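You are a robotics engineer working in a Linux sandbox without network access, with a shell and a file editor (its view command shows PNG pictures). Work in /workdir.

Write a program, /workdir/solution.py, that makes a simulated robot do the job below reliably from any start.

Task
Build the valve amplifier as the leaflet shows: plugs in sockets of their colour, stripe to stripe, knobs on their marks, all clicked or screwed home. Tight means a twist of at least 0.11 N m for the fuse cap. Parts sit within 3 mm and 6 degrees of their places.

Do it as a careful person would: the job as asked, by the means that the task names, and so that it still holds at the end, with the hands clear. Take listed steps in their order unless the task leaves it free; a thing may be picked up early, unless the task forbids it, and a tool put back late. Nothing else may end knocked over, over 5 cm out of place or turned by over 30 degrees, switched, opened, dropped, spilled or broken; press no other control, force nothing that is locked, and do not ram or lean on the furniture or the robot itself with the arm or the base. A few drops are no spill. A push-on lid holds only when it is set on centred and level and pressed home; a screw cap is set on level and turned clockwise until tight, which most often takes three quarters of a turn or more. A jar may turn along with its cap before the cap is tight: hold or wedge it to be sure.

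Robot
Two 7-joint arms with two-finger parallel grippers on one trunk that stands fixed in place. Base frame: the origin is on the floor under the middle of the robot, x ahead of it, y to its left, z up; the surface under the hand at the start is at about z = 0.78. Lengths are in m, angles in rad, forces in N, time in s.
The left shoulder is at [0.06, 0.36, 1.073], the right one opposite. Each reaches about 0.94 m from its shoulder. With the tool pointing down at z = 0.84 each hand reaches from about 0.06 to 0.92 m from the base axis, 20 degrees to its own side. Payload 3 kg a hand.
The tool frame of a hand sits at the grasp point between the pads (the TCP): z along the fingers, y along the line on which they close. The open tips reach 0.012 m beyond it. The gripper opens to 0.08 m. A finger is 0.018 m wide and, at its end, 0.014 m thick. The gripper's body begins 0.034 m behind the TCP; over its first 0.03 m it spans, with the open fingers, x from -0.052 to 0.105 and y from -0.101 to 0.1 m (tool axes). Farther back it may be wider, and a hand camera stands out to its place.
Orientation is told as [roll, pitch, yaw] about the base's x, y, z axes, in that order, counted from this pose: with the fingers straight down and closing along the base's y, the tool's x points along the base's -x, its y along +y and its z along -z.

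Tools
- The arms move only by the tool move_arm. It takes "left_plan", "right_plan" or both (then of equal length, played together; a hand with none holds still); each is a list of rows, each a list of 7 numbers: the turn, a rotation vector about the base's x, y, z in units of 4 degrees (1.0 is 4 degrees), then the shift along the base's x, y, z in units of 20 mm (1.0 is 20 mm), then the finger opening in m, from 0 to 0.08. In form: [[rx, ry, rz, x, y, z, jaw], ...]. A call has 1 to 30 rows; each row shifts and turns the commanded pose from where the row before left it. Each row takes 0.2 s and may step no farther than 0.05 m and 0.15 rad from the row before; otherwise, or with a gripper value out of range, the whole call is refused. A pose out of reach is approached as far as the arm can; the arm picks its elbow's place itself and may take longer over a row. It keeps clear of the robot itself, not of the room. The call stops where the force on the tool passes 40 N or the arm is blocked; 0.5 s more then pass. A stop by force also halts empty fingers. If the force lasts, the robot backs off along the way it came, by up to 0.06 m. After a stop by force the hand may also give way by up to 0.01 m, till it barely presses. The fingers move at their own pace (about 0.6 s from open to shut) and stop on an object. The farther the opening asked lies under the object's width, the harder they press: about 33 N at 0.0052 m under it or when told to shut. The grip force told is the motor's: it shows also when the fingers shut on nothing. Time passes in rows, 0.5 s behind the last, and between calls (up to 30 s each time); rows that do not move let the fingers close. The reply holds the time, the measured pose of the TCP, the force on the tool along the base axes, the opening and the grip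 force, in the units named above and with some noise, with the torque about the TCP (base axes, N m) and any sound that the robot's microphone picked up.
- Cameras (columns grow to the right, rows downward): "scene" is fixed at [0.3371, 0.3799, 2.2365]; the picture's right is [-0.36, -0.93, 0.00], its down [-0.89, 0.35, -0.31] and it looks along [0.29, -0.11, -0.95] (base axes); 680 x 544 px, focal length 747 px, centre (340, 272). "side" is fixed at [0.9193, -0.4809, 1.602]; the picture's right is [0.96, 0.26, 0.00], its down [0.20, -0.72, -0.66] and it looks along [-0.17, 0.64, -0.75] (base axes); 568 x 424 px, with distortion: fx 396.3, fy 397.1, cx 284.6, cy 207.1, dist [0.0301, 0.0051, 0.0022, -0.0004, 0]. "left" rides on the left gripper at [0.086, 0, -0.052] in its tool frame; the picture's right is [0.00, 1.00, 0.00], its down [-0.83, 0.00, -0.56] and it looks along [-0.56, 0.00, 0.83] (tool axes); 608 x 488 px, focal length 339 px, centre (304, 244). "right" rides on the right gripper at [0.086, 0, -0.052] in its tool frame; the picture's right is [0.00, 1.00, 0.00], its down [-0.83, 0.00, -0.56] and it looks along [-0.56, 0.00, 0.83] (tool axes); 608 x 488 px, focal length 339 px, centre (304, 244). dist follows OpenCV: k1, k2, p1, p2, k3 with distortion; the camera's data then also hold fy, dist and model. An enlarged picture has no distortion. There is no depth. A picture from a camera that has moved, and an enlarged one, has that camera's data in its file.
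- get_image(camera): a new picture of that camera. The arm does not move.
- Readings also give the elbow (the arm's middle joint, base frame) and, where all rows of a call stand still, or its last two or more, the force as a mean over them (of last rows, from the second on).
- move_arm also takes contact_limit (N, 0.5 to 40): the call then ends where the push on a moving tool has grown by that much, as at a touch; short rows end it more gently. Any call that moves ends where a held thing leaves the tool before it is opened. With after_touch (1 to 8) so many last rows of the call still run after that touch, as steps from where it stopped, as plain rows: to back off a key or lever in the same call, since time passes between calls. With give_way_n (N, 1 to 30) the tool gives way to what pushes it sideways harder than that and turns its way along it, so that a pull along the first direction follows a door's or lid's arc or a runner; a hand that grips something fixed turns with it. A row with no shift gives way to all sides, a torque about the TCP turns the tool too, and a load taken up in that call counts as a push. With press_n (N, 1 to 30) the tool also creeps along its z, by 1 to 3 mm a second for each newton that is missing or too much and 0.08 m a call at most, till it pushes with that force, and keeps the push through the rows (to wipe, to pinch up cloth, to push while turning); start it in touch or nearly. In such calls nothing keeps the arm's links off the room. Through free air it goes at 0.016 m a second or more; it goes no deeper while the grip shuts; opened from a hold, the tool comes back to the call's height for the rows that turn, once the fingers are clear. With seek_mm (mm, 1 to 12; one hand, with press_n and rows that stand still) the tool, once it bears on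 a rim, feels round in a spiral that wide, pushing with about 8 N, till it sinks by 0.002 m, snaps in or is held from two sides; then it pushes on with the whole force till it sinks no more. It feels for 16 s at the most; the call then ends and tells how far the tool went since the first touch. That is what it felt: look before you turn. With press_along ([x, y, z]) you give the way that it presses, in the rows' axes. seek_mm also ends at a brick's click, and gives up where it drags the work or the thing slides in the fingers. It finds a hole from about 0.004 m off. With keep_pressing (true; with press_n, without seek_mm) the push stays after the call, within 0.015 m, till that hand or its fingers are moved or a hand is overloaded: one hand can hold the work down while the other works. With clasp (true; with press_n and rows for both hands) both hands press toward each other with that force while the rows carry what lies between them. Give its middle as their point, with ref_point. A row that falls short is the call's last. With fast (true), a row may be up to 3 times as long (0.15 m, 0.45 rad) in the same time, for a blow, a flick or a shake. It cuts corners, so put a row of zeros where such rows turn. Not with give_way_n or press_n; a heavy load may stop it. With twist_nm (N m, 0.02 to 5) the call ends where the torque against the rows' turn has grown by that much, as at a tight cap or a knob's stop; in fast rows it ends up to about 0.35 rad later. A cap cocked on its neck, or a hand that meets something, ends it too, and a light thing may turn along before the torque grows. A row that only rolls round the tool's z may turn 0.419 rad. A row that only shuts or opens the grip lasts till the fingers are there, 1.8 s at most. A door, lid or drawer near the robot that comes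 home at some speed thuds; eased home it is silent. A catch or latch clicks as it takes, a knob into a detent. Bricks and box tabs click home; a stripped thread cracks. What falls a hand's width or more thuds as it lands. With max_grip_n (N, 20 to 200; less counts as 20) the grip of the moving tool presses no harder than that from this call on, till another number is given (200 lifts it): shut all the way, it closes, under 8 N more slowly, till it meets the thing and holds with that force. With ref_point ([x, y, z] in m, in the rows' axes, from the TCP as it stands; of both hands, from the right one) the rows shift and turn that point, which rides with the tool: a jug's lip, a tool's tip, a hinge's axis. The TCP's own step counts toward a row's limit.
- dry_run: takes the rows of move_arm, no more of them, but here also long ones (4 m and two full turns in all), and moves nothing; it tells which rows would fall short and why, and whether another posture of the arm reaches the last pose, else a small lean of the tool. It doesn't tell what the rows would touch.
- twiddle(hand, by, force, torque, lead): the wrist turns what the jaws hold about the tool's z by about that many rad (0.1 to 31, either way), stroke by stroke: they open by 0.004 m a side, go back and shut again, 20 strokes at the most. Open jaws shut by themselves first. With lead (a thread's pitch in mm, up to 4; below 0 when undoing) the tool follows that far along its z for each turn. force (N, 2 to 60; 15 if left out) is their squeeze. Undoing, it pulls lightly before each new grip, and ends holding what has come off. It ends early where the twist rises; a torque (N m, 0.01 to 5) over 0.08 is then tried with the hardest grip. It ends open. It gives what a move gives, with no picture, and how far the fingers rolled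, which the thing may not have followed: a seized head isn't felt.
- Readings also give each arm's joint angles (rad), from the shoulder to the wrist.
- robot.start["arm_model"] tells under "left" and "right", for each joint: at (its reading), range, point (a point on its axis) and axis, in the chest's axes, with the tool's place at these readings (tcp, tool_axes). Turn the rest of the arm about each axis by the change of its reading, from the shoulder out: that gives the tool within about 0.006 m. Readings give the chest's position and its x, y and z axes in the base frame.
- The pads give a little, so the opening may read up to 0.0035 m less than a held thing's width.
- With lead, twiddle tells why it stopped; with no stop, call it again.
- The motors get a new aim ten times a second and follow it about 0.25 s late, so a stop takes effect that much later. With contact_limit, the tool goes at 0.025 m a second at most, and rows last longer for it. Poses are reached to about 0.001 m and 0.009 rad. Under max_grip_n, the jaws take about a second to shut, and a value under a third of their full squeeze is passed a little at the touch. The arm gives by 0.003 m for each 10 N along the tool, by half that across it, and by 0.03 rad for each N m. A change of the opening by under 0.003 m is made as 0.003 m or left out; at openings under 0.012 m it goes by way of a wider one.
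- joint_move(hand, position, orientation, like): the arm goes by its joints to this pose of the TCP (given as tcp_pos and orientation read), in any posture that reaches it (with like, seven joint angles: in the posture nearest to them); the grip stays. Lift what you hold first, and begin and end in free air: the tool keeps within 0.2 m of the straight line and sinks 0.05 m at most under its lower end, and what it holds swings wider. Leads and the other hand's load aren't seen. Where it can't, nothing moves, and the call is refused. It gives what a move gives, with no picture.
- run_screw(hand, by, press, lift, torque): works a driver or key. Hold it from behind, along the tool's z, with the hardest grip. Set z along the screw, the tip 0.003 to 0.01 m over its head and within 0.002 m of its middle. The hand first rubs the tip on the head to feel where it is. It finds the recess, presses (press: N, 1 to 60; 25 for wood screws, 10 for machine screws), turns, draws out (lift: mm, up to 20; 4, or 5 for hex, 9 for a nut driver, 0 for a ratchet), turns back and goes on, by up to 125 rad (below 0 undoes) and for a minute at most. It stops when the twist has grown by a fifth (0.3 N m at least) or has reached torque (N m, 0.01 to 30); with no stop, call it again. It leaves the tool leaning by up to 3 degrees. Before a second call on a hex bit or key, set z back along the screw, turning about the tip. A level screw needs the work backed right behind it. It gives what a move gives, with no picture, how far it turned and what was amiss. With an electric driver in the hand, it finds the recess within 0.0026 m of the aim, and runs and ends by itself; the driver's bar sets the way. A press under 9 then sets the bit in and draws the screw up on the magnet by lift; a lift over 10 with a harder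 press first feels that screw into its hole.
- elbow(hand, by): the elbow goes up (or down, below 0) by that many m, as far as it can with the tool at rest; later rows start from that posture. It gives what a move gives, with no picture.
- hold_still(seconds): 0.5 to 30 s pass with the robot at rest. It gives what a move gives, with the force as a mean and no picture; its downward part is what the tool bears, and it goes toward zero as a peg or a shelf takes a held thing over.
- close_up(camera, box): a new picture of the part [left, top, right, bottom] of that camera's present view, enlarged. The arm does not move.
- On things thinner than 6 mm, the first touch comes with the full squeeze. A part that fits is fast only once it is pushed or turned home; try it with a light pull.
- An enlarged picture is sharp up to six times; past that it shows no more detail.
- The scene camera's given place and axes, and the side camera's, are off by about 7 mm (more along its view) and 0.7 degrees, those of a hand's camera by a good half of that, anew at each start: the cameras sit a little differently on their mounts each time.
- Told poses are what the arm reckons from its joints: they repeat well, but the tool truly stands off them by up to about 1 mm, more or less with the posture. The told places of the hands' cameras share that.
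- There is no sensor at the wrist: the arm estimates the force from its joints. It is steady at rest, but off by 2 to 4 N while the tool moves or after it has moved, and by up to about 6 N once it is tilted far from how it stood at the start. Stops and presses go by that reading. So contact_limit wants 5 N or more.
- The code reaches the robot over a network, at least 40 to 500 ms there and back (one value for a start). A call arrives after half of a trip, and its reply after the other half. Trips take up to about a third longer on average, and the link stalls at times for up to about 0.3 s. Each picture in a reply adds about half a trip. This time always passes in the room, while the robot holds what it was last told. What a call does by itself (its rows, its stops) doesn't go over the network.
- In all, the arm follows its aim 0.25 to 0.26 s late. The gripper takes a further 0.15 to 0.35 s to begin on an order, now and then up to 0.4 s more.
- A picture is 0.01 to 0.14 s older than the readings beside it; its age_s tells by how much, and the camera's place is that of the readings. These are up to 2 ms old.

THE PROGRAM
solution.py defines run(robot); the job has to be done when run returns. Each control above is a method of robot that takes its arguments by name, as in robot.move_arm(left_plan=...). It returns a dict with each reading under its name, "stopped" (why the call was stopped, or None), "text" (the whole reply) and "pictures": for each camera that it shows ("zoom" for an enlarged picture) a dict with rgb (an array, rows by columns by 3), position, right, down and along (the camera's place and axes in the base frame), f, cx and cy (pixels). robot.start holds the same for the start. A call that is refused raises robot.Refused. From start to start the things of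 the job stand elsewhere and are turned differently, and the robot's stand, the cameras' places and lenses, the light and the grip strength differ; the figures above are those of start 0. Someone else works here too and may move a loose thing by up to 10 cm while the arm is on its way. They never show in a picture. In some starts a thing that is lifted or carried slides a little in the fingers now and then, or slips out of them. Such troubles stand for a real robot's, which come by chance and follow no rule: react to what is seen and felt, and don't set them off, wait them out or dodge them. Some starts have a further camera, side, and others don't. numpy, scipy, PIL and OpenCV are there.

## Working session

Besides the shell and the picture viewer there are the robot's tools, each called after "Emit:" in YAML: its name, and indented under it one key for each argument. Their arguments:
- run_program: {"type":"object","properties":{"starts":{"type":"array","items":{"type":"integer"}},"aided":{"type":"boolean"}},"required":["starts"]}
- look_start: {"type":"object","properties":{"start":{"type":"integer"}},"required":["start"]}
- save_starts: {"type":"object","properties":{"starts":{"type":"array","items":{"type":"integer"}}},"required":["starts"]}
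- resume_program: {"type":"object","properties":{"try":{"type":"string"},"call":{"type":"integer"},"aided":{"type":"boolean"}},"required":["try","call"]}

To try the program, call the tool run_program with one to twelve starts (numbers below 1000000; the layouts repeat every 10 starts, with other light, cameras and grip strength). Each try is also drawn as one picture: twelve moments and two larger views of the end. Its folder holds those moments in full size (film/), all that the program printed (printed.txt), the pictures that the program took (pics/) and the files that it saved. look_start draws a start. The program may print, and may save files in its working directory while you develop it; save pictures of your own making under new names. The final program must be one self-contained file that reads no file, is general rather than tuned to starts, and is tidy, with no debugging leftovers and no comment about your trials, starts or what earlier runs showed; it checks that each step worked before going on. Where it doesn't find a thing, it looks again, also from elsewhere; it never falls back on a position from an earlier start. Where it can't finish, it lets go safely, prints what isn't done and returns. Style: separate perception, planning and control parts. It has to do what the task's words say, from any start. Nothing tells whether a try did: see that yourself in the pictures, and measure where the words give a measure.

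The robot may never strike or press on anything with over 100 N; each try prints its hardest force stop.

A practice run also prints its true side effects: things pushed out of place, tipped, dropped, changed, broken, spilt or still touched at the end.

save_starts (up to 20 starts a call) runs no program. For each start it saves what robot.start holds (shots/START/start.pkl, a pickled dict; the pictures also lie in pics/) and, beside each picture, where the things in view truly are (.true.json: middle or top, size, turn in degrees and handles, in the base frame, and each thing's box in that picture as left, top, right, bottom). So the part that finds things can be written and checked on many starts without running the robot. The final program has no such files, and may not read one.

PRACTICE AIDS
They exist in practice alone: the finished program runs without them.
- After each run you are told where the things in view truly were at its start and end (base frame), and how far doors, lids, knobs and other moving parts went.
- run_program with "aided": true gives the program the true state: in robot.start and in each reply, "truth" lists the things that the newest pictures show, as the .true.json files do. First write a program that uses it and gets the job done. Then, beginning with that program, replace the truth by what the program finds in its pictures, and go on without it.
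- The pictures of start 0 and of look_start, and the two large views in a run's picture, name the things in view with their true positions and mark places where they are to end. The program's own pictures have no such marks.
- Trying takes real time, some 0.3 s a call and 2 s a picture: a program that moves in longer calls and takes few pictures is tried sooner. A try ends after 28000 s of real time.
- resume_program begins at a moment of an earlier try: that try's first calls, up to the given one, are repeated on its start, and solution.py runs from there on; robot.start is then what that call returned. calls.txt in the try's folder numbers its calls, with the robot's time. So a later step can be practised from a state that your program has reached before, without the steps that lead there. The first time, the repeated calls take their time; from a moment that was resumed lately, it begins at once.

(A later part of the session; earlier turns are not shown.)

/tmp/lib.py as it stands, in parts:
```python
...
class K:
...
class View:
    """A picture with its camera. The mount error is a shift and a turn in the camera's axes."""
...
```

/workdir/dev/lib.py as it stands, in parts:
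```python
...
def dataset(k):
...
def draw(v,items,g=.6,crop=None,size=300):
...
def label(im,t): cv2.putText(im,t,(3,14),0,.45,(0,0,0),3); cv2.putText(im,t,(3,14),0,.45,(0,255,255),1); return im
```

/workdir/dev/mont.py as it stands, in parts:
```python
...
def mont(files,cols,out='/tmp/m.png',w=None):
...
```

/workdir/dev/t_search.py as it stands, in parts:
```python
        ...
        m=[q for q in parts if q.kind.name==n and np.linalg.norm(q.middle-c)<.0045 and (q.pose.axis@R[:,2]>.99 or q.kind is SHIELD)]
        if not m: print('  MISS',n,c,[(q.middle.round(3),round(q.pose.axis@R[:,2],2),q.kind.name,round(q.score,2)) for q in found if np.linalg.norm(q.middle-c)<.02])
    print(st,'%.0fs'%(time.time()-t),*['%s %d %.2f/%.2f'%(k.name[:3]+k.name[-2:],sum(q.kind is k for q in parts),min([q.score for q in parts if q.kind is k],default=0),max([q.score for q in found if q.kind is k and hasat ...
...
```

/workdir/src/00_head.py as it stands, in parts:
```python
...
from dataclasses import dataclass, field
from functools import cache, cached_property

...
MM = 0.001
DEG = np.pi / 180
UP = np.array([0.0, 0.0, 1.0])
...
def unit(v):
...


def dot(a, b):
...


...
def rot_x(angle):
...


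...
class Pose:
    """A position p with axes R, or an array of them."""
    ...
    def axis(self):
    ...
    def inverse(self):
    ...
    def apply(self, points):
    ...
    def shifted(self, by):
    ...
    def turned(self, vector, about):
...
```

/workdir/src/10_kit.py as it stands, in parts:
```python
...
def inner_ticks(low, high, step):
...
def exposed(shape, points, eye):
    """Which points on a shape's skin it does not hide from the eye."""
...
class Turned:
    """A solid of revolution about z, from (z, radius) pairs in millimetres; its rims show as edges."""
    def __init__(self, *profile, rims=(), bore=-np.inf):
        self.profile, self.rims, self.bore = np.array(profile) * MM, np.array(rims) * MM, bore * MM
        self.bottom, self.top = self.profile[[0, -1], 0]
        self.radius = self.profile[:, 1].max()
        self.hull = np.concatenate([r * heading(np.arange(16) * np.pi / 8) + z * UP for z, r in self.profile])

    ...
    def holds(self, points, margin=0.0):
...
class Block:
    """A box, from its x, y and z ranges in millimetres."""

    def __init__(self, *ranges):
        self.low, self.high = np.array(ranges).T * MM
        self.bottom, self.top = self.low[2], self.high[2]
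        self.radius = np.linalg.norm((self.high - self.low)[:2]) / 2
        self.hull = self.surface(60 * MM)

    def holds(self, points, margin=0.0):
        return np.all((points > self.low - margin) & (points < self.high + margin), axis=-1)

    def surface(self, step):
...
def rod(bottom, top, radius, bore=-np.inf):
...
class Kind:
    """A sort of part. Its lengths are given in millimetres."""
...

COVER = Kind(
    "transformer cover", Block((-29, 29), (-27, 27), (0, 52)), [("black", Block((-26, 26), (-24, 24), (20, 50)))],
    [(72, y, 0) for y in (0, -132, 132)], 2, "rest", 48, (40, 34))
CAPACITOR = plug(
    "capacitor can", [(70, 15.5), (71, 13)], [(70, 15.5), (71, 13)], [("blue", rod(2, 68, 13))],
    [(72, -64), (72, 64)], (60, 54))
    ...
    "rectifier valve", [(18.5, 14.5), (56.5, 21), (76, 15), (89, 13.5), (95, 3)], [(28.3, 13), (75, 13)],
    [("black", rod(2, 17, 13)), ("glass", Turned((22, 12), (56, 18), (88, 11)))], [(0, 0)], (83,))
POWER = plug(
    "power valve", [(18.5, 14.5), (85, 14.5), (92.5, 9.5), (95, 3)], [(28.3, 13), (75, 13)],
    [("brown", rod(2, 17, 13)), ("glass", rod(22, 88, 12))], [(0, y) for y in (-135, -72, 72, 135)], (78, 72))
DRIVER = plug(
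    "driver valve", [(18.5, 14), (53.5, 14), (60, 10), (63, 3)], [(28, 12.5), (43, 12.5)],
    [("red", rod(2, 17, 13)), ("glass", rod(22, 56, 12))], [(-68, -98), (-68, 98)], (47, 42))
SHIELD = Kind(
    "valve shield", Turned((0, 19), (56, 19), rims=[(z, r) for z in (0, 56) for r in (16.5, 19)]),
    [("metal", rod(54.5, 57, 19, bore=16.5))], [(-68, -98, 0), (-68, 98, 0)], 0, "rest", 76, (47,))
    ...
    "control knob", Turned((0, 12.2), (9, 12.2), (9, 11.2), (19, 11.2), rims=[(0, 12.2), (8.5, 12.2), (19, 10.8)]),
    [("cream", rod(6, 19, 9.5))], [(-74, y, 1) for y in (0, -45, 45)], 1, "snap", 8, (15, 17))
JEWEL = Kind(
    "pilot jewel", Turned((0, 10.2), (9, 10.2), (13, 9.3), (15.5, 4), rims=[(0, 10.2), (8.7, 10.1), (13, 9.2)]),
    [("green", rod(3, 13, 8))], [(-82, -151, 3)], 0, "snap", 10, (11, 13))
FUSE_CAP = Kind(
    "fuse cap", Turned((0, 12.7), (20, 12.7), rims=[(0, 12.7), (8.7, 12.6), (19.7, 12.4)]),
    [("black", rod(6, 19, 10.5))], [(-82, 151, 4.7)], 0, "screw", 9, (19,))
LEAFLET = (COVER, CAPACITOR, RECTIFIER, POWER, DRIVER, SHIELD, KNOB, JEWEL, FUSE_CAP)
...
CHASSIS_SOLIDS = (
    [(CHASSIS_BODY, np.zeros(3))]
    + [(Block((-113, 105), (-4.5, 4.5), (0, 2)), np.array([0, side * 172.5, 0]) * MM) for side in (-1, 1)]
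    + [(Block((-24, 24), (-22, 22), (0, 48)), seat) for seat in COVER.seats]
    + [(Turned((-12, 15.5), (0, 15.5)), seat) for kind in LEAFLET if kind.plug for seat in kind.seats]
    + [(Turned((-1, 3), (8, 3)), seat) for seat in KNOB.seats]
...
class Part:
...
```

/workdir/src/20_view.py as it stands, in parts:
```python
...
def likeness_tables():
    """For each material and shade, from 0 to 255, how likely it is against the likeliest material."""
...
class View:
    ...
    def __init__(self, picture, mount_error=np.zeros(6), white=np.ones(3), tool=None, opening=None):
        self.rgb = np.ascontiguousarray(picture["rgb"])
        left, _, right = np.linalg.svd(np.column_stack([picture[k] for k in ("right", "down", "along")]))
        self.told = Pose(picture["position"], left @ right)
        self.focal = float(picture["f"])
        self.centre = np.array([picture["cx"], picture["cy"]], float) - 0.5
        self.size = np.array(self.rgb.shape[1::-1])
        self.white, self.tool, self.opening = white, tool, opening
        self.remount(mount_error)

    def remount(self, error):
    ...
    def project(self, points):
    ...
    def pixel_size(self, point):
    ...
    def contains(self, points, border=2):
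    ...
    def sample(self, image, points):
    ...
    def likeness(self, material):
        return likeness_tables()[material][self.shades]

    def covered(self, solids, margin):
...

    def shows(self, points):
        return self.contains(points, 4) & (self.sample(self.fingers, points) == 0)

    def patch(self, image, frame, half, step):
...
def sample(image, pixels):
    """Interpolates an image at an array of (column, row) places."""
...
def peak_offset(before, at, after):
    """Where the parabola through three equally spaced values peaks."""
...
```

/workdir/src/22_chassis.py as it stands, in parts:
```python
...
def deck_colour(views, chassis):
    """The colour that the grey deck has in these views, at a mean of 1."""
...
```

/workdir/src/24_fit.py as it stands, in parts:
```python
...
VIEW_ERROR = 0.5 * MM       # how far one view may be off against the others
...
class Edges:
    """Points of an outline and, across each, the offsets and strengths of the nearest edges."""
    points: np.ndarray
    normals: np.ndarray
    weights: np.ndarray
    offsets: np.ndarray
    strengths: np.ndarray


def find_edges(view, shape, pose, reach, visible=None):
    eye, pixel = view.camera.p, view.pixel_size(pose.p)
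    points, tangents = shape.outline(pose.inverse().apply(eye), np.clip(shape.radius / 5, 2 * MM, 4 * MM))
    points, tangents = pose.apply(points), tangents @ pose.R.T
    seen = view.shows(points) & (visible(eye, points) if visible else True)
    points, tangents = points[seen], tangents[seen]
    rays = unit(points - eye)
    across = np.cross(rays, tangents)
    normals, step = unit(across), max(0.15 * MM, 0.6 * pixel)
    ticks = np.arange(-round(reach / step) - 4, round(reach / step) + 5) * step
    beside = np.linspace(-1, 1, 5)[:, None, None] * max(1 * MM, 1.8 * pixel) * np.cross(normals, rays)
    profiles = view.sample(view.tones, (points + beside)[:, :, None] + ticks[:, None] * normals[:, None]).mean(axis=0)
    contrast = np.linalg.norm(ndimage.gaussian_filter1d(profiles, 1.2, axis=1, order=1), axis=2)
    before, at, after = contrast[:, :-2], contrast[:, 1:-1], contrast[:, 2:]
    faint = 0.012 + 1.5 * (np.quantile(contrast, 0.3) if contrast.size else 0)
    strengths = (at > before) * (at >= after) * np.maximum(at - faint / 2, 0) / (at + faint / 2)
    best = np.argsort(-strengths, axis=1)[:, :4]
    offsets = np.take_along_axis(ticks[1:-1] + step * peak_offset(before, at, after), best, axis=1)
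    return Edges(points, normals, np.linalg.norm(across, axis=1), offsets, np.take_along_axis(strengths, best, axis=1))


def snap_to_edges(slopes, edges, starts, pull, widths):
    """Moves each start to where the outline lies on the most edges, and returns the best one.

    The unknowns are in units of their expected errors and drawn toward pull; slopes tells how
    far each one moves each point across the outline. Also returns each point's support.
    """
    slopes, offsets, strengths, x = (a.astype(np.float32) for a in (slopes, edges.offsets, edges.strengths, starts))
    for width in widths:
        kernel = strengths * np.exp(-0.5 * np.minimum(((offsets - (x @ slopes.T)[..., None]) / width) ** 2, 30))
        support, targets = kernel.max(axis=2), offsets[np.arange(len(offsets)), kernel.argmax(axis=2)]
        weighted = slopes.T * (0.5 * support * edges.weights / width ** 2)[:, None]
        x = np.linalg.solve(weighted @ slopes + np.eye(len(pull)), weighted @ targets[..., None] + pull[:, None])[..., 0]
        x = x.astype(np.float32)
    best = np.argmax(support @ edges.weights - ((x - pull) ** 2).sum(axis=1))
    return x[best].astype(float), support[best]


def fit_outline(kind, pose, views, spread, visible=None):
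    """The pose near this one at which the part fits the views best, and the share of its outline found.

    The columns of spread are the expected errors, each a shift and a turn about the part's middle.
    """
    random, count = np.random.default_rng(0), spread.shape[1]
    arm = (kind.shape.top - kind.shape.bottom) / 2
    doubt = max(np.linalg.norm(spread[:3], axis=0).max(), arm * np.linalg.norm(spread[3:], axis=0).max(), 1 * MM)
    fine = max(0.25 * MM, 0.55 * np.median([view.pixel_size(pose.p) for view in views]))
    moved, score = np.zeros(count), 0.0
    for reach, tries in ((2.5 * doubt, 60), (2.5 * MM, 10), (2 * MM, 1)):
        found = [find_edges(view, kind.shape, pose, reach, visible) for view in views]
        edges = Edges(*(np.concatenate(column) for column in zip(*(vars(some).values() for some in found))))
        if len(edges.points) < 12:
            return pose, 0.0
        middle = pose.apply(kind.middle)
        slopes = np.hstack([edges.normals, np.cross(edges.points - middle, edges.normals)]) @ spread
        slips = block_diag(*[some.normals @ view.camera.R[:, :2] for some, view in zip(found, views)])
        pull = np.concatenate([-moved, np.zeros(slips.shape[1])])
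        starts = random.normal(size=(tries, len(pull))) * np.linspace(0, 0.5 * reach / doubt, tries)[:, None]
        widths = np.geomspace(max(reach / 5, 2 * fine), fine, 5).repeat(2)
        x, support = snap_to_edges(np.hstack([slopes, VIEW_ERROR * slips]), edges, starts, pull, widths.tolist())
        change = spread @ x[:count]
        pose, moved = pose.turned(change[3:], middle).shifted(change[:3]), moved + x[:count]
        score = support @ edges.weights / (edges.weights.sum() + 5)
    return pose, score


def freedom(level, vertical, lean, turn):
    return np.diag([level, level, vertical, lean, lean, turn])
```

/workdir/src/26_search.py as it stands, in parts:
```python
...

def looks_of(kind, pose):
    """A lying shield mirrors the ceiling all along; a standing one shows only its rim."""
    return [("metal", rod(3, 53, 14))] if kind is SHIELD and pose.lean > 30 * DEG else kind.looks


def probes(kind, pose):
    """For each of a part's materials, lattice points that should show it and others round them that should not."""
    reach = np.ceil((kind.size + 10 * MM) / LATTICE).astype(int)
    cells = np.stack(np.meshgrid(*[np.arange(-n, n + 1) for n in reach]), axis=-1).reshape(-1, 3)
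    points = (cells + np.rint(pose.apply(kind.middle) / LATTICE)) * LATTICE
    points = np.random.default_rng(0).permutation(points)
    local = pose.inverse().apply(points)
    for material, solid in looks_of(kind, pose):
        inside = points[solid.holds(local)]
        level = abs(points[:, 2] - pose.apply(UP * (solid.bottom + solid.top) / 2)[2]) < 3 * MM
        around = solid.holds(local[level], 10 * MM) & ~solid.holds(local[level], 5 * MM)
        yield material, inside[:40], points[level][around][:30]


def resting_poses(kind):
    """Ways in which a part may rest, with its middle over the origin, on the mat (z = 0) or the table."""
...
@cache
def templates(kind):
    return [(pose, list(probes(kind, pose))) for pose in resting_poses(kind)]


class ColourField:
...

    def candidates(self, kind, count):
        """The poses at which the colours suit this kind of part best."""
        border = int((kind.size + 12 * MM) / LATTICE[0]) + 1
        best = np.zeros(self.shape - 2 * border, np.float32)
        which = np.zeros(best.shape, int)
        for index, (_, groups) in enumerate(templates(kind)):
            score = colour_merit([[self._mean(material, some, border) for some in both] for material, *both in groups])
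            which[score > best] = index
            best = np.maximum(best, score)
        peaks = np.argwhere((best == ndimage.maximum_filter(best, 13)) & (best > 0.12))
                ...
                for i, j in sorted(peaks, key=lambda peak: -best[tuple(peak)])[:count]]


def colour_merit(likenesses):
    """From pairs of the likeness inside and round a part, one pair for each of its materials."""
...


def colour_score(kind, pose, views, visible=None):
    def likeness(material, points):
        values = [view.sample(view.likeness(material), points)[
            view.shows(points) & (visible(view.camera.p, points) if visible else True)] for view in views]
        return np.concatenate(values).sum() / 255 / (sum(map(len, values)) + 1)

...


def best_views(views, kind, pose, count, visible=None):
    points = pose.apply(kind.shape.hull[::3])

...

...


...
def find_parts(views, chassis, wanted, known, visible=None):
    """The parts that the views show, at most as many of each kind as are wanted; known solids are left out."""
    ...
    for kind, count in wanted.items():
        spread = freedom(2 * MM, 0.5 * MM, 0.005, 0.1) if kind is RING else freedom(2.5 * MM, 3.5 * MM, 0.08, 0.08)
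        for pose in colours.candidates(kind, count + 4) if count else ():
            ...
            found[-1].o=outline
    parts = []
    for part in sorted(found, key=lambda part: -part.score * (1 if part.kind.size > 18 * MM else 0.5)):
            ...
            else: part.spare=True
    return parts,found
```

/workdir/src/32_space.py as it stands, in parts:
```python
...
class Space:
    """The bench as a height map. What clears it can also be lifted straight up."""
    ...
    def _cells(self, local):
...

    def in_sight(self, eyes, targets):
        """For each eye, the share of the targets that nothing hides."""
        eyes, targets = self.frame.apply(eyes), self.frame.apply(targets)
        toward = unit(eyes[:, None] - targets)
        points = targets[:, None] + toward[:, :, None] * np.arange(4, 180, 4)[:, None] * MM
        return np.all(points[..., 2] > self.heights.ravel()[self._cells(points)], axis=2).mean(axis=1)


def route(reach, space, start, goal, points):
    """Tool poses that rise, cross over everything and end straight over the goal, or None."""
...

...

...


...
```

```bash
cd /workdir && sed -i 's/from functools import cache, cached_property/from functools import cache, cached_property, lru_cache/' src/00_head.py && cd dev && python3 t_search.py
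```

```text
  MISS transformer cover [ 0.924 -0.095  0.814] [(array([ 0.925, -0.1  ,  0.811]), np.float64(0.99), 'transformer cover', np.float64(0.39)), (array([ 0.931, -0.082,  0.801]), np.float64(1.0), 'transformer cover', np.float64(0.33))]
  MISS transformer cover [ 0.764 -0.13   0.814] [(array([ 0.773, -0.113,  0.814]), np.float64(1.0), 'transformer cover', np.float64(0.28)), (array([ 0.758, -0.143,  0.802]), np.float64(1.0), 'transformer cover', np.float64(0.33))]
  MISS transformer cover [0.893 0.197 0.814] []
0 14s traer 3 0.28/0.00 capan 2 0.55/0.40 recve 1 0.50/0.00 powve 4 0.43/0.00 drive 2 0.51/0.00 valld 2 0.60/0.32 conob 3 0.60/0.25 pilel 1 0.56/0.00 fusap 1 0.49/0.33 stang 9 0.64/0.32
  MISS transformer cover [ 0.832 -0.11   0.814] [(array([ 0.843, -0.104,  0.806]), np.float64(1.0), 'transformer cover', np.float64(0.28))]
  MISS transformer cover [ 0.819 -0.263  0.814] [(array([ 0.817, -0.257,  0.807]), np.float64(0.99), 'transformer cover', np.float64(0.39)), (array([ 0.817, -0.264,  0.801]), np.float64(0.03), 'rectifier valve', np.float64(0.19))]
  MISS transformer cover [0.857 0.382 0.814] [(array([0.869, 0.385, 0.813]), np.float64(1.0), 'transformer cover', np.float64(0.3)), (array([0.871, 0.384, 0.809]), np.float64(0.18), 'rectifier valve', np.float64(0.23))]
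  MISS capacitor can [0.531 0.532 0.803] [(array([0.532, 0.533, 0.802]), np.float64(-1.0), 'capacitor can', np.float64(0.46))]
1 10s traer 3 0.28/0.17 capan 2 0.44/0.35 recve 1 0.30/0.00 powve 4 0.46/0.00 drive 2 0.48/0.00 valld 2 0.60/0.37 conob 3 0.53/0.35 pilel 1 0.60/0.00 fusap 1 0.63/0.31 stang 9 0.33/0.26
  MISS transformer cover [ 0.922 -0.154  0.814] [(array([ 0.936, -0.142,  0.81 ]), np.float64(1.0), 'transformer cover', np.float64(0.25)), (array([ 0.925, -0.156,  0.806]), np.float64(-0.01), 'rectifier valve', np.float64(0.19))]
  MISS transformer cover [ 0.567 -0.119  0.814] [(array([ 0.575, -0.109,  0.809]), np.float64(1.0), 'transformer cover', np.float64(0.3))]
  MISS transformer cover [0.895 0.245 0.814] [(array([0.909, 0.252, 0.814]), np.float64(1.0), 'transformer cover', np.float64(0.28))]
  MISS capacitor can [0.677 0.385 0.831] [(array([0.677, 0.385, 0.833]), np.float64(1.0), 'capacitor can', np.float64(0.27))]
  MISS capacitor can [0.571 0.32  0.804] [(array([0.562, 0.317, 0.802]), np.float64(-1.0), 'capacitor can', np.float64(0.53))]
2 10s traer 3 0.25/0.22 capan 2 0.39/0.27 recve 1 0.28/0.17 powve 4 0.41/0.00 drive 2 0.44/0.00 valld 2 0.59/0.51 conob 3 0.65/0.00 pilel 1 0.51/0.00 fusap 1 0.56/0.31 stang 9 0.25/0.24
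  MISS transformer cover [ 0.868 -0.193  0.814] [(array([ 0.877, -0.179,  0.803]), np.float64(0.99), 'transformer cover', np.float64(0.29))]
  MISS transformer cover [ 0.887 -0.358  0.814] [(array([ 0.883, -0.37 ,  0.813]), np.float64(1.0), 'transformer cover', np.float64(0.44))]
  MISS transformer cover [0.847 0.32  0.814] [(array([0.857, 0.324, 0.813]), np.float64(1.0), 'transformer cover', np.float64(0.29))]
  MISS capacitor can [0.677 0.285 0.831] []
3 9s traer 3 0.29/0.29 capan 2 0.33/0.29 recve 1 0.35/0.28 powve 4 0.49/0.24 drive 2 0.50/0.00 valld 2 0.55/0.45 conob 3 0.62/0.36 pilel 1 0.49/0.00 fusap 1 0.47/0.35 stang 9 0.37/0.27
  MISS transformer cover [ 0.91  -0.317  0.814] [(array([ 0.914, -0.313,  0.811]), np.float64(1.0), 'transformer cover', np.float64(0.49)), (array([ 0.91 , -0.328,  0.81 ]), np.float64(1.0), 'transformer cover', np.float64(0.39))]
  MISS transformer cover [0.902 0.161 0.814] [(array([0.913, 0.162, 0.812]), np.float64(1.0), 'transformer cover', np.float64(0.28))]
  MISS capacitor can [0.666 0.268 0.803] [(array([0.657, 0.266, 0.803]), np.float64(-1.0), 'capacitor can', np.float64(0.57))]
4 9s traer 3 0.28/0.23 capan 2 0.54/0.28 recve 1 0.49/0.00 powve 4 0.43/0.00 drive 2 0.46/0.00 valld 2 0.60/0.53 conob 3 0.59/0.38 pilel 1 0.57/0.00 fusap 1 0.53/0.26 stang 9 0.59/0.26
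  MISS transformer cover [0.9   0.09  0.814] [(array([0.912, 0.089, 0.815]), np.float64(1.0), 'transformer cover', np.float64(0.35))]
  MISS valve shield [ 0.856 -0.435  0.816] [(array([ 0.856, -0.436,  0.816]), np.float64(1.0), 'valve shield', np.float64(0.51))]
  MISS capacitor can [0.62  0.206 0.804] [(array([0.61 , 0.202, 0.803]), np.float64(-1.0), 'capacitor can', np.float64(0.57))]
  MISS capacitor can [0.825 0.396 0.804] [(array([0.828, 0.406, 0.801]), np.float64(-1.0), 'capacitor can', np.float64(0.57))]
5 9s traer 3 0.35/0.29 capan 2 0.57/0.30 recve 1 0.35/0.00 powve 4 0.48/0.20 drive 2 0.44/0.00 valld 2 0.55/0.51 conob 3 0.60/0.48 pilel 1 0.47/0.00 fusap 1 0.41/0.29 stang 9 0.27/0.25
  MISS transformer cover [ 0.807 -0.159  0.814] []
  MISS transformer cover [ 0.592 -0.229  0.814] []
  MISS transformer cover [0.833 0.352 0.814] []
  MISS driver valve [0.545 0.383 0.803] [(array([0.542, 0.38 , 0.802]), np.float64(1.0), 'power valve', np.float64(0.21)), (array([0.543, 0.377, 0.805]), np.float64(0.98), 'driver valve', np.float64(0.32))]
6 10s traer 3 0.29/0.22 capan 2 0.49/0.00 recve 1 0.46/0.23 powve 4 0.43/0.00 drive 2 0.32/0.00 valld 2 0.57/0.46 conob 3 0.62/0.29 pilel 1 0.54/0.00 fusap 1 0.51/0.34 stang 9 0.52/0.32
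  MISS transformer cover [ 0.8   -0.27   0.814] [(array([ 0.816, -0.264,  0.805]), np.float64(1.0), 'transformer cover', np.float64(0.33))]
  MISS transformer cover [0.951 0.213 0.814] []
  MISS valve shield [ 0.82  -0.196  0.816] [(array([ 0.82 , -0.197,  0.816]), np.float64(1.0), 'valve shield', np.float64(0.59))]
  MISS power valve [0.644 0.402 0.814] [(array([0.652, 0.408, 0.806]), np.float64(-0.26), 'transformer cover', np.float64(0.17)), (array([0.646, 0.391, 0.8  ]), np.float64(0.68), 'rectifier valve', np.float64(0.22)), (array([0.643, 0.401, 0.806]), np.float64(0.99), 'power valve', np.float64(0.36))]
7 9s traer 3 0.31/0.00 capan 2 0.46/0.29 recve 1 0.31/0.00 powve 4 0.36/0.17 drive 2 0.41/0.00 valld 2 0.61/0.59 conob 3 0.65/0.36 pilel 1 0.60/0.00 fusap 1 0.48/0.25 stang 9 0.25/0.25
  MISS transformer cover [ 0.832 -0.11   0.814] [(array([ 0.842, -0.107,  0.813]), np.float64(1.0), 'transformer cover', np.float64(0.29))]
  MISS transformer cover [ 0.895 -0.263  0.814] [(array([ 0.905, -0.25 ,  0.806]), np.float64(1.0), 'transformer cover', np.float64(0.31)), (array([ 0.892, -0.257,  0.804]), np.float64(1.0), 'transformer cover', np.float64(0.34))]
  MISS transformer cover [0.827 0.391 0.814] [(array([0.84 , 0.396, 0.812]), np.float64(1.0), 'transformer cover', np.float64(0.33))]
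  MISS power valve [0.705 0.501 0.811] [(array([0.706, 0.501, 0.806]), np.float64(0.99), 'power valve', np.float64(0.4))]
  MISS capacitor can [0.637 0.381 0.804] [(array([0.641, 0.39 , 0.804]), np.float64(-1.0), 'capacitor can', np.float64(0.53))]
8 9s traer 3 0.29/0.00 capan 2 0.53/0.36 recve 1 0.52/0.00 powve 4 0.40/0.20 drive 2 0.48/0.00 valld 2 0.62/0.38 conob 3 0.65/0.34 pilel 1 0.61/0.00 fusap 1 0.63/0.32 stang 9 0.28/0.27
  MISS transformer cover [0.847 0.525 0.814] [(array([0.854, 0.533, 0.814]), np.float64(1.0), 'transformer cover', np.float64(0.28))]
  MISS capacitor can [0.675 0.532 0.831] []
  MISS capacitor can [0.882 0.634 0.804] [(array([0.885, 0.624, 0.8  ]), np.float64(-1.0), 'capacitor can', np.float64(0.52))]
9 9s traer 3 0.28/0.18 capan 2 0.50/0.27 recve 1 0.46/0.00 powve 4 0.45/0.21 drive 2 0.52/0.00 valld 2 0.59/0.52 conob 3 0.58/0.29 pilel 1 0.58/0.00 fusap 1 0.55/0.33 stang 9 0.43/0.25
  MISS transformer cover [ 0.924 -0.095  0.814] [(array([ 0.924, -0.106,  0.816]), np.float64(0.99), 'transformer cover', np.float64(0.39))]
  MISS transformer cover [ 0.764 -0.13   0.814] [(array([ 0.758, -0.144,  0.807]), np.float64(1.0), 'transformer cover', np.float64(0.29))]
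  MISS transformer cover [0.893 0.197 0.814] []
10 9s traer 3 0.33/0.31 capan 2 0.52/0.39 recve 1 0.48/0.00 powve 4 0.42/0.00 drive 2 0.48/0.00 valld 2 0.57/0.34 conob 3 0.60/0.21 pilel 1 0.55/0.00 fusap 1 0.46/0.34 stang 9 0.61/0.31
  MISS transformer cover [ 0.742 -0.469  0.813] [(array([ 0.745, -0.462,  0.808]), np.float64(0.97), 'transformer cover', np.float64(0.28)), (array([ 0.743, -0.479,  0.812]), np.float64(0.23), 'rectifier valve', np.float64(0.22))]
  MISS transformer cover [0.902 0.161 0.814] [(array([0.915, 0.161, 0.811]), np.float64(1.0), 'transformer cover', np.float64(0.31))]
  MISS power valve [0.536 0.105 0.803] [(array([0.537, 0.097, 0.806]), np.float64(0.99), 'power valve', np.float64(0.42))]
  MISS capacitor can [0.666 0.268 0.803] [(array([0.657, 0.266, 0.803]), np.float64(-1.0), 'capacitor can', np.float64(0.6))]
14 9s traer 3 0.31/0.28 capan 2 0.60/0.40 recve 1 0.53/0.22 powve 4 0.42/0.18 drive 2 0.53/0.00 valld 2 0.66/0.49 conob 3 0.60/0.21 pilel 1 0.55/0.00 fusap 1 0.46/0.31 stang 9 0.70/0.27
  MISS transformer cover [ 0.8   -0.27   0.814] [(array([ 0.8  , -0.278,  0.808]), np.float64(0.05), 'rectifier valve', np.float64(0.17))]
  MISS transformer cover [0.951 0.213 0.814] [(array([0.963, 0.202, 0.805]), np.float64(1.0), 'transformer cover', np.float64(0.24))]
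  MISS power valve [0.644 0.402 0.814] [(array([0.639, 0.403, 0.809]), np.float64(0.99), 'power valve', np.float64(0.39))]
  MISS rectifier valve [0.802 0.285 0.842] []
  MISS capacitor can [0.769 0.301 0.803] [(array([0.768, 0.291, 0.803]), np.float64(-1.0), 'capacitor can', np.float64(0.44)), (array([0.768, 0.312, 0.804]), np.float64(1.0), 'capacitor can', np.float64(0.36))]
  MISS capacitor can [0.589 0.376 0.803] [(array([0.592, 0.386, 0.803]), np.float64(-1.0), 'capacitor can', np.float64(0.51)), (array([0.586, 0.368, 0.803]), np.float64(1.0), 'capacitor can', np.float64(0.49))]
17 10s traer 3 0.23/0.21 capan 2 0.44/0.33 recve 0 0.00/0.00 powve 4 0.39/0.17 drive 2 0.44/0.00 valld 2 0.60/0.42 conob 3 0.65/0.18 pilel 1 0.57/0.00 fusap 1 0.44/0.30 stang 9 0.29/0.28
```

```bash
cd /workdir && python3 - <<'EOF'
s=open('src/10_kit.py').read()
s=s.replace('''[("black", Block((-26, 26), (-24, 24), (20, 50)))]''','''[("black", Block((-29, 29), (-27, 27), (0, 52)))]''')
s=s.replace('rod(2, 68, 13)','rod(0, 70, 15.5)').replace('rod(2, 17, 13)','PLUG_BASE').replace('Turned((22, 12), (56, 18), (88, 11))','Turned((18.5, 14.5), (56.5, 21), (89, 13), (95, 3))')
s=s.replace('rod(22, 88, 12)','Turned((18.5, 14.5), (87, 14.5), (95, 5))').replace('rod(22, 56, 12)','Turned((18.5, 14), (55, 14), (63, 5))')
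s=s.replace('rod(6, 19, 9.5)','Turned((0, 12.2), (19, 11))').replace('rod(3, 13, 8)','Turned((0, 10.2), (13.5, 9.7))').replace('rod(6, 19, 10.5)','rod(0, 20, 12.7)')
s=s.replace('COVER = Kind(','PLUG_BASE = rod(0, 18.5, 15.5)\nCOVER = Kind(')
open('src/10_kit.py','w').write(s)
s=open('src/20_view.py').read()
s=s.replace('''        return likeness_tables()[material][self.shades]
''','''        if material not in self.likenesses:
            self.likenesses[material] = likeness_tables()[material][self.shades]
        return self.likenesses[material]
''')
s=s.replace('''        self.remount(mount_error)
''','''        self.likenesses = {}
        self.remount(mount_error)
''',1)
s=s.replace('''    def shows(self, points):
        return self.contains(points, 4) & (self.sample(self.fingers, points) == 0)
''','''    def shows(self, points, space=None):
        """Which points are in the picture and hidden neither by the fingers nor by what fills the space."""
        seen = self.contains(points, 4) & (self.sample(self.fingers, points) == 0)
        return seen if space is None else seen & space.in_sight(self.camera.p, points)
''')
open('src/20_view.py','w').write(s)
s=open('src/32_space.py').read()
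a=s.index('    def in_sight'); b=s.index('def route')
s=s[:a]+'''    def in_sight(self, eyes, targets):
        """For an eye, or for each of several, which of the targets nothing hides."""
        eyes, targets = self.frame.apply(eyes), self.frame.apply(targets)
        toward = unit(eyes[..., None, :] - targets)
        points = targets[:, None] + toward[..., None, :] * np.arange(8, 160, 4)[:, None] * MM
        return np.all(points[..., 2] > self.heights.ravel()[self._cells(points)], axis=-1)


'''+s[b:]
open('src/32_space.py','w').write(s)

s=open('src/24_fit.py').read()
a=s.index('def find_edges'); b=s.index('def snap_to_edges')
s=s[:a]+'''def strongest(points, normals, weights, ticks, response, strength):
    before, at, after = response[:, :-2], response[:, 1:-1], response[:, 2:]
    strengths = (at > before) * (at >= after) * strength[:, 1:-1]
    offsets = ticks[1:-1] + (ticks[1] - ticks[0]) * peak_offset(before, at, after)
    best = np.argsort(-strengths, axis=1)[:, :4]
    return Edges(points, normals, weights, *(np.take_along_axis(a, best, axis=1) for a in (offsets, strengths)))


def find_edges(view, kind, pose, reach, space):
    """Sharp changes of tone near the part's edges."""
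    eye, pixel = view.camera.p, view.pixel_size(pose.p)
    points, tangents = kind.shape.outline(pose.inverse().apply(eye), np.clip(kind.shape.radius / 5, 2 * MM, 4 * MM))
    seen = view.shows(pose.apply(points), space)
    points, tangents = pose.apply(points[seen]), tangents[seen] @ pose.R.T
    rays = unit(points - eye)
    across = np.cross(rays, tangents)
    normals, step = unit(across), max(0.15 * MM, 0.6 * pixel)
    ticks = np.arange(-round(reach / step) - 4, round(reach / step) + 5) * step
    beside = np.linspace(-1, 1, 5)[:, None, None] * max(1 * MM, 1.8 * pixel) * np.cross(normals, rays)
    profiles = view.sample(view.tones, (points + beside)[:, :, None] + ticks[:, None] * normals[:, None]).mean(axis=0)
    contrast = np.linalg.norm(ndimage.gaussian_filter1d(profiles, 1.2, axis=1, order=1), axis=2)
    noise = 0.006 + 0.75 * (np.quantile(contrast, 0.3) if contrast.size else 0)
    strength = np.maximum(contrast - noise, 0) / (contrast + noise)
    return strongest(points, normals, np.linalg.norm(across, axis=1), ticks, contrast, strength)


def looks_of(kind, pose):
    """A lying shield mirrors the ceiling all along; a standing one shows only its rim."""
    return [("metal", kind.shape)] if kind is SHIELD and pose.lean > 30 * DEG else kind.looks


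def unhidden(view, kind, pose, solid, points, space):
    """Which points of one of a part's coloured solids the view shows."""
    seen, back = view.shows(points, space), pose.inverse()
    for _, other in looks_of(kind, pose):
        if other is not solid:
            seen &= exposed(other, back.apply(points), back.apply(view.camera.p))
    return seen


def silhouette(view, solid, pose):
    """Points round a convex solid as the view shows it, and the directions that lead out of it."""
    corners = pose.apply(solid.hull)
    corners = corners[cv2.convexHull(view.project(corners).astype(np.float32), returnPoints=False)[:, 0]]
    sides = np.roll(corners, -1, axis=0) - corners
    across = np.cross(unit(corners - view.camera.p), sides)
    marks = np.concatenate([[0], np.cumsum(np.linalg.norm(across, axis=1))])
    places = np.interp(inner_ticks(0, marks[-1], 4 * MM), marks, np.arange(len(marks)))
    side = places.astype(int)
    points = corners[side] + (places - side)[:, None] * sides[side]
    return points, unit(across[side]) * np.sign(dot(across[side], points - corners.mean(axis=0)))[:, None]


def find_borders(view, kind, pose, reach, space):
    """Where the colours of the part's materials end, near their silhouettes."""
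    ticks, found = np.arange(-reach - 6 * MM, reach + 6 * MM, 1 * MM), []
    for material, solid in looks_of(kind, pose):
        points, normals = silhouette(view, solid, pose)
        seen = unhidden(view, kind, pose, solid, points, space)
        points, normals = points[seen], normals[seen]
        profiles = view.sample(view.likeness(material), points[:, None] + ticks[:, None] * normals[:, None]) / 255
        drop = np.maximum(-6 * ndimage.gaussian_filter1d(profiles, 2.4, axis=1, order=1), 0)
        found.append(strongest(points, normals, np.ones(len(points)), ticks, drop, drop))
    return Edges.joined(found)


'''+s[b:]
s=s.replace('''    strengths: np.ndarray

''','''    strengths: np.ndarray

    @staticmethod
    def joined(several):
        return Edges(*(np.concatenate(column) for column in zip(*(vars(some).values() for some in several))))

''',1)
a=s.index('def fit_outline'); b=s.index('def freedom')
s=s[:a]+'''def fit_outline(kind, pose, views, spread, space=None):
    """The pose near this one at which the part fits the views best, and the share of its outline found.

    The columns of spread are the expected errors, each a shift and a turn about the part's middle.
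    """
    random, count = np.random.default_rng(0), spread.shape[1]
    doubt = max(np.linalg.norm(spread[:3], axis=0).max(), 0.7 * kind.size * np.linalg.norm(spread[3:], axis=0).max())
    fine = max(0.25 * MM, 0.55 * np.median([view.pixel_size(pose.p) for view in views]))
    stages = [(find_borders, 3 * doubt, 1.5 * MM, 30)] if doubt > 4.5 * MM else []
    stages += [(find_edges, np.clip(2.5 * doubt, 3 * MM, 7 * MM), fine, 50), (find_edges, 2.5 * MM, fine, 10),
               (find_edges, 2 * MM, fine, 1)]
    moved, score = np.zeros(count), 0.0
    for find, reach, width, tries in stages:
        found = [find(view, kind, pose, reach, space) for view in views]
        edges, middle = Edges.joined(found), pose.apply(kind.middle)
        if len(edges.points) < 12:
            return pose, 0.0
        slopes = np.hstack([edges.normals, np.cross(edges.points - middle, edges.normals)]) @ spread
        slips = block_diag(*[some.normals @ view.camera.R[:, :2] for some, view in zip(found, views)])
        pull = np.concatenate([-moved, np.zeros(slips.shape[1])])
        starts = random.normal(size=(tries, len(pull))) * np.linspace(0, 0.5 * reach / doubt, tries)[:, None]
        widths = np.geomspace(max(reach / 5, 2 * width), width, 5).repeat(2)
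        x, support = snap_to_edges(np.hstack([slopes, VIEW_ERROR * slips]), edges, starts, pull, widths.tolist())
        change = spread @ x[:count]
        pose, moved = pose.turned(change[3:], middle).shifted(change[:3]), moved + x[:count]
        score = support @ edges.weights / (edges.weights.sum() + 5)
    return pose, score


def colour_merit(likenesses):
    """From pairs of the likeness inside and round a part, one pair for each of its materials."""
    contrasts = [np.maximum(inside * (inside - 0.7 * around), 0) for inside, around in likenesses]
    return np.prod(contrasts, axis=0) ** (1 / len(contrasts))


@cache
def core_points(solid):
    """Points well inside a solid; a hollow one is too thin to keep off its skin."""
    points = np.random.default_rng(0).uniform(solid.hull.min(axis=0), solid.hull.max(axis=0), (1500, 3))
    return points[solid.holds(points, 0 if solid.hollow else -1.5 * MM)][:80]


def colour_score(kind, pose, views, space=None):
    """From 0 to 1, how well the colours in and round the part's silhouettes suit it."""
    likenesses = []
    for material, solid in looks_of(kind, pose):
        inside, around = [], []
        for view in views:
            points, normals = silhouette(view, solid, pose)
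            for values, some in ((inside, pose.apply(core_points(solid))), (around, points + 4 * MM * normals)):
                values.extend(view.sample(view.likeness(material), some)[unhidden(view, kind, pose, solid, some, space)])
        likenesses.append([np.sum(values) / 255 / (len(values) + 2) for values in (inside, around)])
    return colour_merit(likenesses)


def plug_end_first(pose, views, space):
    """A lying capacitor's pose, reversed if its blue spigot shows at the other end."""
    def blueness(option):
        points = np.array([(x, y, -6) for x in (-2, 0, 2) for y in (-2, 0, 2)]) * MM
        total = 0.0
        for view in views:
            seen = view.shows(option.apply(points), space) & exposed(can, points, option.inverse().apply(view.camera.p))
            total += np.sum(view.sample(view.likeness("blue"), option.apply(points))[seen] / 255 - 0.25)
        return total

    can = CAPACITOR.looks[0][1]
    return max(pose, pose @ Pose(can.top * UP, rot_x(np.pi)), key=blueness)


def fit_part(kind, pose, views, spread, space=None):
    pose, outline = fit_outline(kind, pose, views, spread, space)
    if kind is CAPACITOR and pose.lean > 30 * DEG:
        pose, outline = fit_outline(kind, plug_end_first(pose, views, space), views, spread, space)
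    return Part(kind, pose, np.sqrt(outline * colour_score(kind, pose, views, space)))


'''+s[b:]
open('src/24_fit.py','w').write(s)

s=open('src/10_kit.py').read()
s=s.replace('''        self.bottom, self.top = self.profile[[0, -1], 0]
''','''        self.bottom, self.top = self.profile[[0, -1], 0]
        self.hollow = bore > 0
''').replace('''z ranges in millimetres."""
''','''z ranges in millimetres."""

    hollow = False
''')
open('src/10_kit.py','w').write(s)

s=open('src/26_search.py').read()
a=s.index('def looks_of'); b=s.index('def probes'); s=s[:a]+s[b:]
a=s.index('def colour_merit'); b=s.index('def best_views'); s=s[:a]+s[b:]
s=s.replace('inside = points[solid.holds(local)]','inside = points[solid.holds(local, 0 if solid.hollow else -2 * MM)]')
s=s.replace('solid.holds(local[level], 10 * MM) & ~solid.holds(local[level], 5 * MM)','solid.holds(local[level], 8 * MM) & ~solid.holds(local[level], 3 * MM)')
s=s.replace('visible=None','space=None').replace('view.shows(points) & (visible(view.camera.p, points) if visible else True)','view.shows(points, space)')
s=s.replace('''def templates(kind):
    return [(pose, list(probes(kind, pose))) for pose in resting_poses(kind)]''','''def templates(kind, standing):
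    return [(pose, list(probes(kind, pose))) for pose in resting_poses(kind) if Part(kind, pose).standing == standing]''')
s=s.replace('def candidates(self, kind, count)','def candidates(self, kind, standing, count)').replace('templates(kind)','templates(kind, standing)')
a=s.index('        spread = freedom(2 * MM'); b=s.index('    parts = []')
s=s[:a]+'''        for standing in (True, False) if count else ():
            for pose in colours.candidates(kind, standing, count + 3):
                flat = looks_of(kind, pose)[0][1].hollow
                spread = freedom(2.5 * MM if flat else 7 * MM, 1.5 * MM if standing else 5 * MM, 0.04 if standing else 0.1, 0.15)
                found.append(fit_part(kind, pose, best_views(views, kind, pose, 4, space), spread, space))
'''+s[b:]
open('src/26_search.py','w').write(s)
s=open('dev/t_search.py').read()
a=s.index('    def vis'); b=s.index('    parts,found'); s=s[:a]+s[b:]
s=s.replace(',vis)',',sp)').replace("[(q.middle.round(3),round(q.pose.axis@R[:,2],2),q.kind.name,round(q.score,2)) for","['%s %.2f %s %.2f'%(((q.middle-c)/MM).round(),q.pose.axis@R[:,2],q.kind.name[:5],q.score) for")
open('dev/t_search.py','w').write(s)
EOF
cd dev && python3 t_search.py
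```

```text
  MISS transformer cover [0.893 0.197 0.814] ['[14.  8. -9.] 1.00 trans 0.28']
  MISS capacitor can [0.655 0.402 0.804] ['[-7.  7. -0.] -1.00 capac 0.55']
0 13s traer 3 0.34/0.28 capan 2 0.55/0.46 recve 1 0.56/0.21 powve 4 0.47/0.00 drive 2 0.58/0.00 valld 2 0.59/0.48 conob 3 0.55/0.31 pilel 1 0.55/0.00 fusap 1 0.59/0.31 stang 9 0.62/0.31
  MISS transformer cover [ 0.832 -0.11   0.814] ['[ 9.  0. -1.] 1.00 trans 0.28']
1 10s traer 3 0.28/0.18 capan 2 0.47/0.26 recve 1 0.41/0.00 powve 4 0.50/0.24 drive 2 0.50/0.00 valld 2 0.59/0.38 conob 3 0.50/0.37 pilel 1 0.61/0.00 fusap 1 0.63/0.28 stang 9 0.23/0.22
  MISS transformer cover [0.895 0.245 0.814] ['[ 6. -2.  0.] 1.00 trans 0.26', '[ 4. -8. -7.] 1.00 trans 0.27']
  MISS capacitor can [0.677 0.385 0.831] ['[-0.  1. -0.] 1.00 capac 0.34']
2 9s traer 3 0.40/0.00 capan 2 0.38/0.34 recve 1 0.42/0.00 powve 4 0.42/0.00 drive 2 0.53/0.00 valld 2 0.59/0.56 conob 3 0.67/0.00 pilel 1 0.54/0.00 fusap 1 0.59/0.27 stang 9 0.25/0.23
3 6s traer 3 0.53/0.27 capan 2 0.37/0.34 recve 1 0.47/0.00 powve 4 0.50/0.22 drive 2 0.59/0.00 valld 2 0.52/0.44 conob 3 0.61/0.39 pilel 1 0.52/0.00 fusap 1 0.44/0.33 stang 9 0.23/0.22
  MISS transformer cover [ 0.742 -0.469  0.813] ['[ 0. -5. -0.] 0.98 trans 0.50']
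  MISS transformer cover [0.902 0.161 0.814] ['[14.  0. -9.] 1.00 trans 0.23']
  MISS valve shield [ 0.782 -0.292  0.816] ['[ 0. -0. -0.] 1.00 valve 0.58']
4 7s traer 3 0.30/0.23 capan 2 0.55/0.33 recve 1 0.53/0.13 powve 4 0.50/0.19 drive 2 0.53/0.00 valld 2 0.62/0.60 conob 3 0.57/0.36 pilel 1 0.57/0.00 fusap 1 0.58/0.28 stang 9 0.61/0.24
  MISS transformer cover [ 0.9   -0.272  0.814] ['[12.  1. -1.] 1.00 trans 0.31', '[ -1. -15. -10.] -0.11 recti 0.20']
  MISS valve shield [ 0.732 -0.26   0.816] ['[-0. -1. -0.] 1.00 valve 0.54']
  MISS valve shield [ 0.856 -0.435  0.816] ['[-0. -1. -0.] 1.00 valve 0.49']
5 8s traer 3 0.31/0.00 capan 2 0.58/0.43 recve 1 0.53/0.00 powve 4 0.51/0.22 drive 2 0.49/0.00 valld 2 0.63/0.62 conob 3 0.62/0.44 pilel 1 0.50/0.00 fusap 1 0.38/0.26 stang 9 0.24/0.24
6 8s traer 3 0.51/0.00 capan 2 0.50/0.00 recve 1 0.49/0.17 powve 4 0.42/0.22 drive 2 0.51/0.00 valld 2 0.57/0.48 conob 3 0.59/0.29 pilel 1 0.56/0.00 fusap 1 0.53/0.31 stang 9 0.51/0.25
  MISS transformer cover [ 0.928 -0.22   0.814] ['[12. -6.  1.] 1.00 trans 0.26']
  MISS transformer cover [0.951 0.213 0.814] ['[ 3. -1. -5.] 1.00 trans 0.42', '[ 4. 10. -0.] 1.00 trans 0.32']
  MISS valve shield [ 0.82  -0.196  0.816] ['[-0. -1. -0.] 1.00 valve 0.58']
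7 8s traer 3 0.26/0.00 capan 2 0.43/0.36 recve 1 0.45/0.20 powve 4 0.48/0.15 drive 2 0.43/0.00 valld 2 0.60/0.59 conob 3 0.64/0.35 pilel 1 0.61/0.00 fusap 1 0.52/0.30 stang 9 0.23/0.23
  MISS transformer cover [ 0.832 -0.11   0.814] ['[11.  4.  1.] 1.00 trans 0.31']
8 8s traer 3 0.31/0.16 capan 2 0.53/0.38 recve 1 0.56/0.12 powve 4 0.45/0.15 drive 2 0.47/0.00 valld 2 0.59/0.47 conob 3 0.64/0.38 pilel 1 0.62/0.00 fusap 1 0.64/0.29 stang 9 0.28/0.26
  MISS valve shield [0.753 0.044 0.816] ['[ 1. -1. -0.] 1.00 valve 0.58']
  MISS capacitor can [0.675 0.532 0.831] ['[-1. -0. -1.] 1.00 capac 0.36']
9 8s traer 3 0.53/0.16 capan 2 0.48/0.36 recve 1 0.47/0.16 powve 4 0.47/0.11 drive 2 0.54/0.00 valld 2 0.58/0.58 conob 3 0.57/0.30 pilel 1 0.60/0.00 fusap 1 0.58/0.28 stang 9 0.29/0.22
  MISS transformer cover [0.893 0.197 0.814] ['[15.  1. -8.] 1.00 trans 0.27']
  MISS capacitor can [0.655 0.402 0.804] ['[-8.  8.  1.] -1.00 capac 0.55']
10 7s traer 3 0.32/0.27 capan 2 0.54/0.43 recve 1 0.54/0.22 powve 4 0.45/0.20 drive 2 0.54/0.00 valld 2 0.56/0.47 conob 3 0.56/0.18 pilel 1 0.54/0.00 fusap 1 0.57/0.28 stang 9 0.60/0.25
  MISS transformer cover [ 0.91  -0.317  0.814] ['[ 3. -2. -5.] 1.00 trans 0.51']
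  MISS transformer cover [0.902 0.161 0.814] ['[14.  5. -8.] 1.00 trans 0.29', '[-12. -13.  -8.] 1.00 trans 0.24']
14 8s traer 3 0.29/0.00 capan 2 0.59/0.39 recve 1 0.60/0.15 powve 4 0.54/0.16 drive 2 0.57/0.15 valld 2 0.64/0.62 conob 3 0.60/0.00 pilel 1 0.56/0.00 fusap 1 0.45/0.26 stang 9 0.70/0.26
  MISS transformer cover [ 0.928 -0.22   0.814] ['[11.  6. -1.] 1.00 trans 0.29', '[ -9. -13.  -9.] 0.01 recti 0.18']
  MISS transformer cover [ 0.8   -0.27   0.814] ['[10. 10. -8.] 1.00 trans 0.30', '[-7. -8. -8.] -0.03 recti 0.18']
  MISS transformer cover [0.951 0.213 0.814] ['[ 2. -5. -5.] 1.00 trans 0.43', '[ 8. 11. -9.] 1.00 trans 0.29', '[-2. -1. -2.] 1.00 trans 0.39']
  MISS valve shield [ 0.82  -0.196  0.816] ['[ 0. -0. -0.] 1.00 valve 0.58']
  MISS rectifier valve [0.802 0.285 0.842] []
17 8s traer 3 0.29/0.00 capan 2 0.46/0.36 recve 0 0.00/0.00 powve 4 0.53/0.00 drive 2 0.47/0.00 valld 2 0.59/0.58 conob 3 0.64/0.17 pilel 1 0.59/0.00 fusap 1 0.48/0.25 stang 9 0.26/0.23
```

```bash
cd /workdir/dev && cat > t_s2.py <<'EOF'
from lib import *
ims=[]
for a in sys.argv[1:]:
    st,kn=a.split(':'); st=int(st); K=globals()[kn]
    V,ch,T=dataset(st)
    for vs in (V[:6],V[6:]):
        w=deck_colour(vs,ch)
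        for v in vs: v.white=w
    sp=Space(ch,[])
    parts,found=find_parts(V,ch,{K:len(K.seats)},[(s,ch@Pose(p)) for s,p in CHASSIS_SOLIDS],sp)
    for q in parts:
        if min(np.linalg.norm(q.middle-t['centre']) for t in T if t['name']==K.name)<.0045: continue
        for v in best_views(V,K,q.pose,2,sp):
            ims.append(label(draw(v,[(K,q.pose)],crop=(q.middle,.07),size=220),'%s %.2f'%(a,q.score)))
            v2=View.__new__(View); v2.__dict__.update(v.__dict__); v2.rgb=np.dstack([v.likeness(K.looks[0][0]),v.likeness('mat'),v.likeness('glass')])
            ims.append(draw(v2,[(K,q.pose)],1,crop=(q.middle,.07),size=220))
mont(ims,8)
EOF
python3 t_s2.py 1:COVER 5:COVER 0:COVER 17:COVER 5:SHIELD 9:SHIELD 9:CAPACITOR 0:CAPACITOR 2:CAPACITOR
```

```text
(no output)
```

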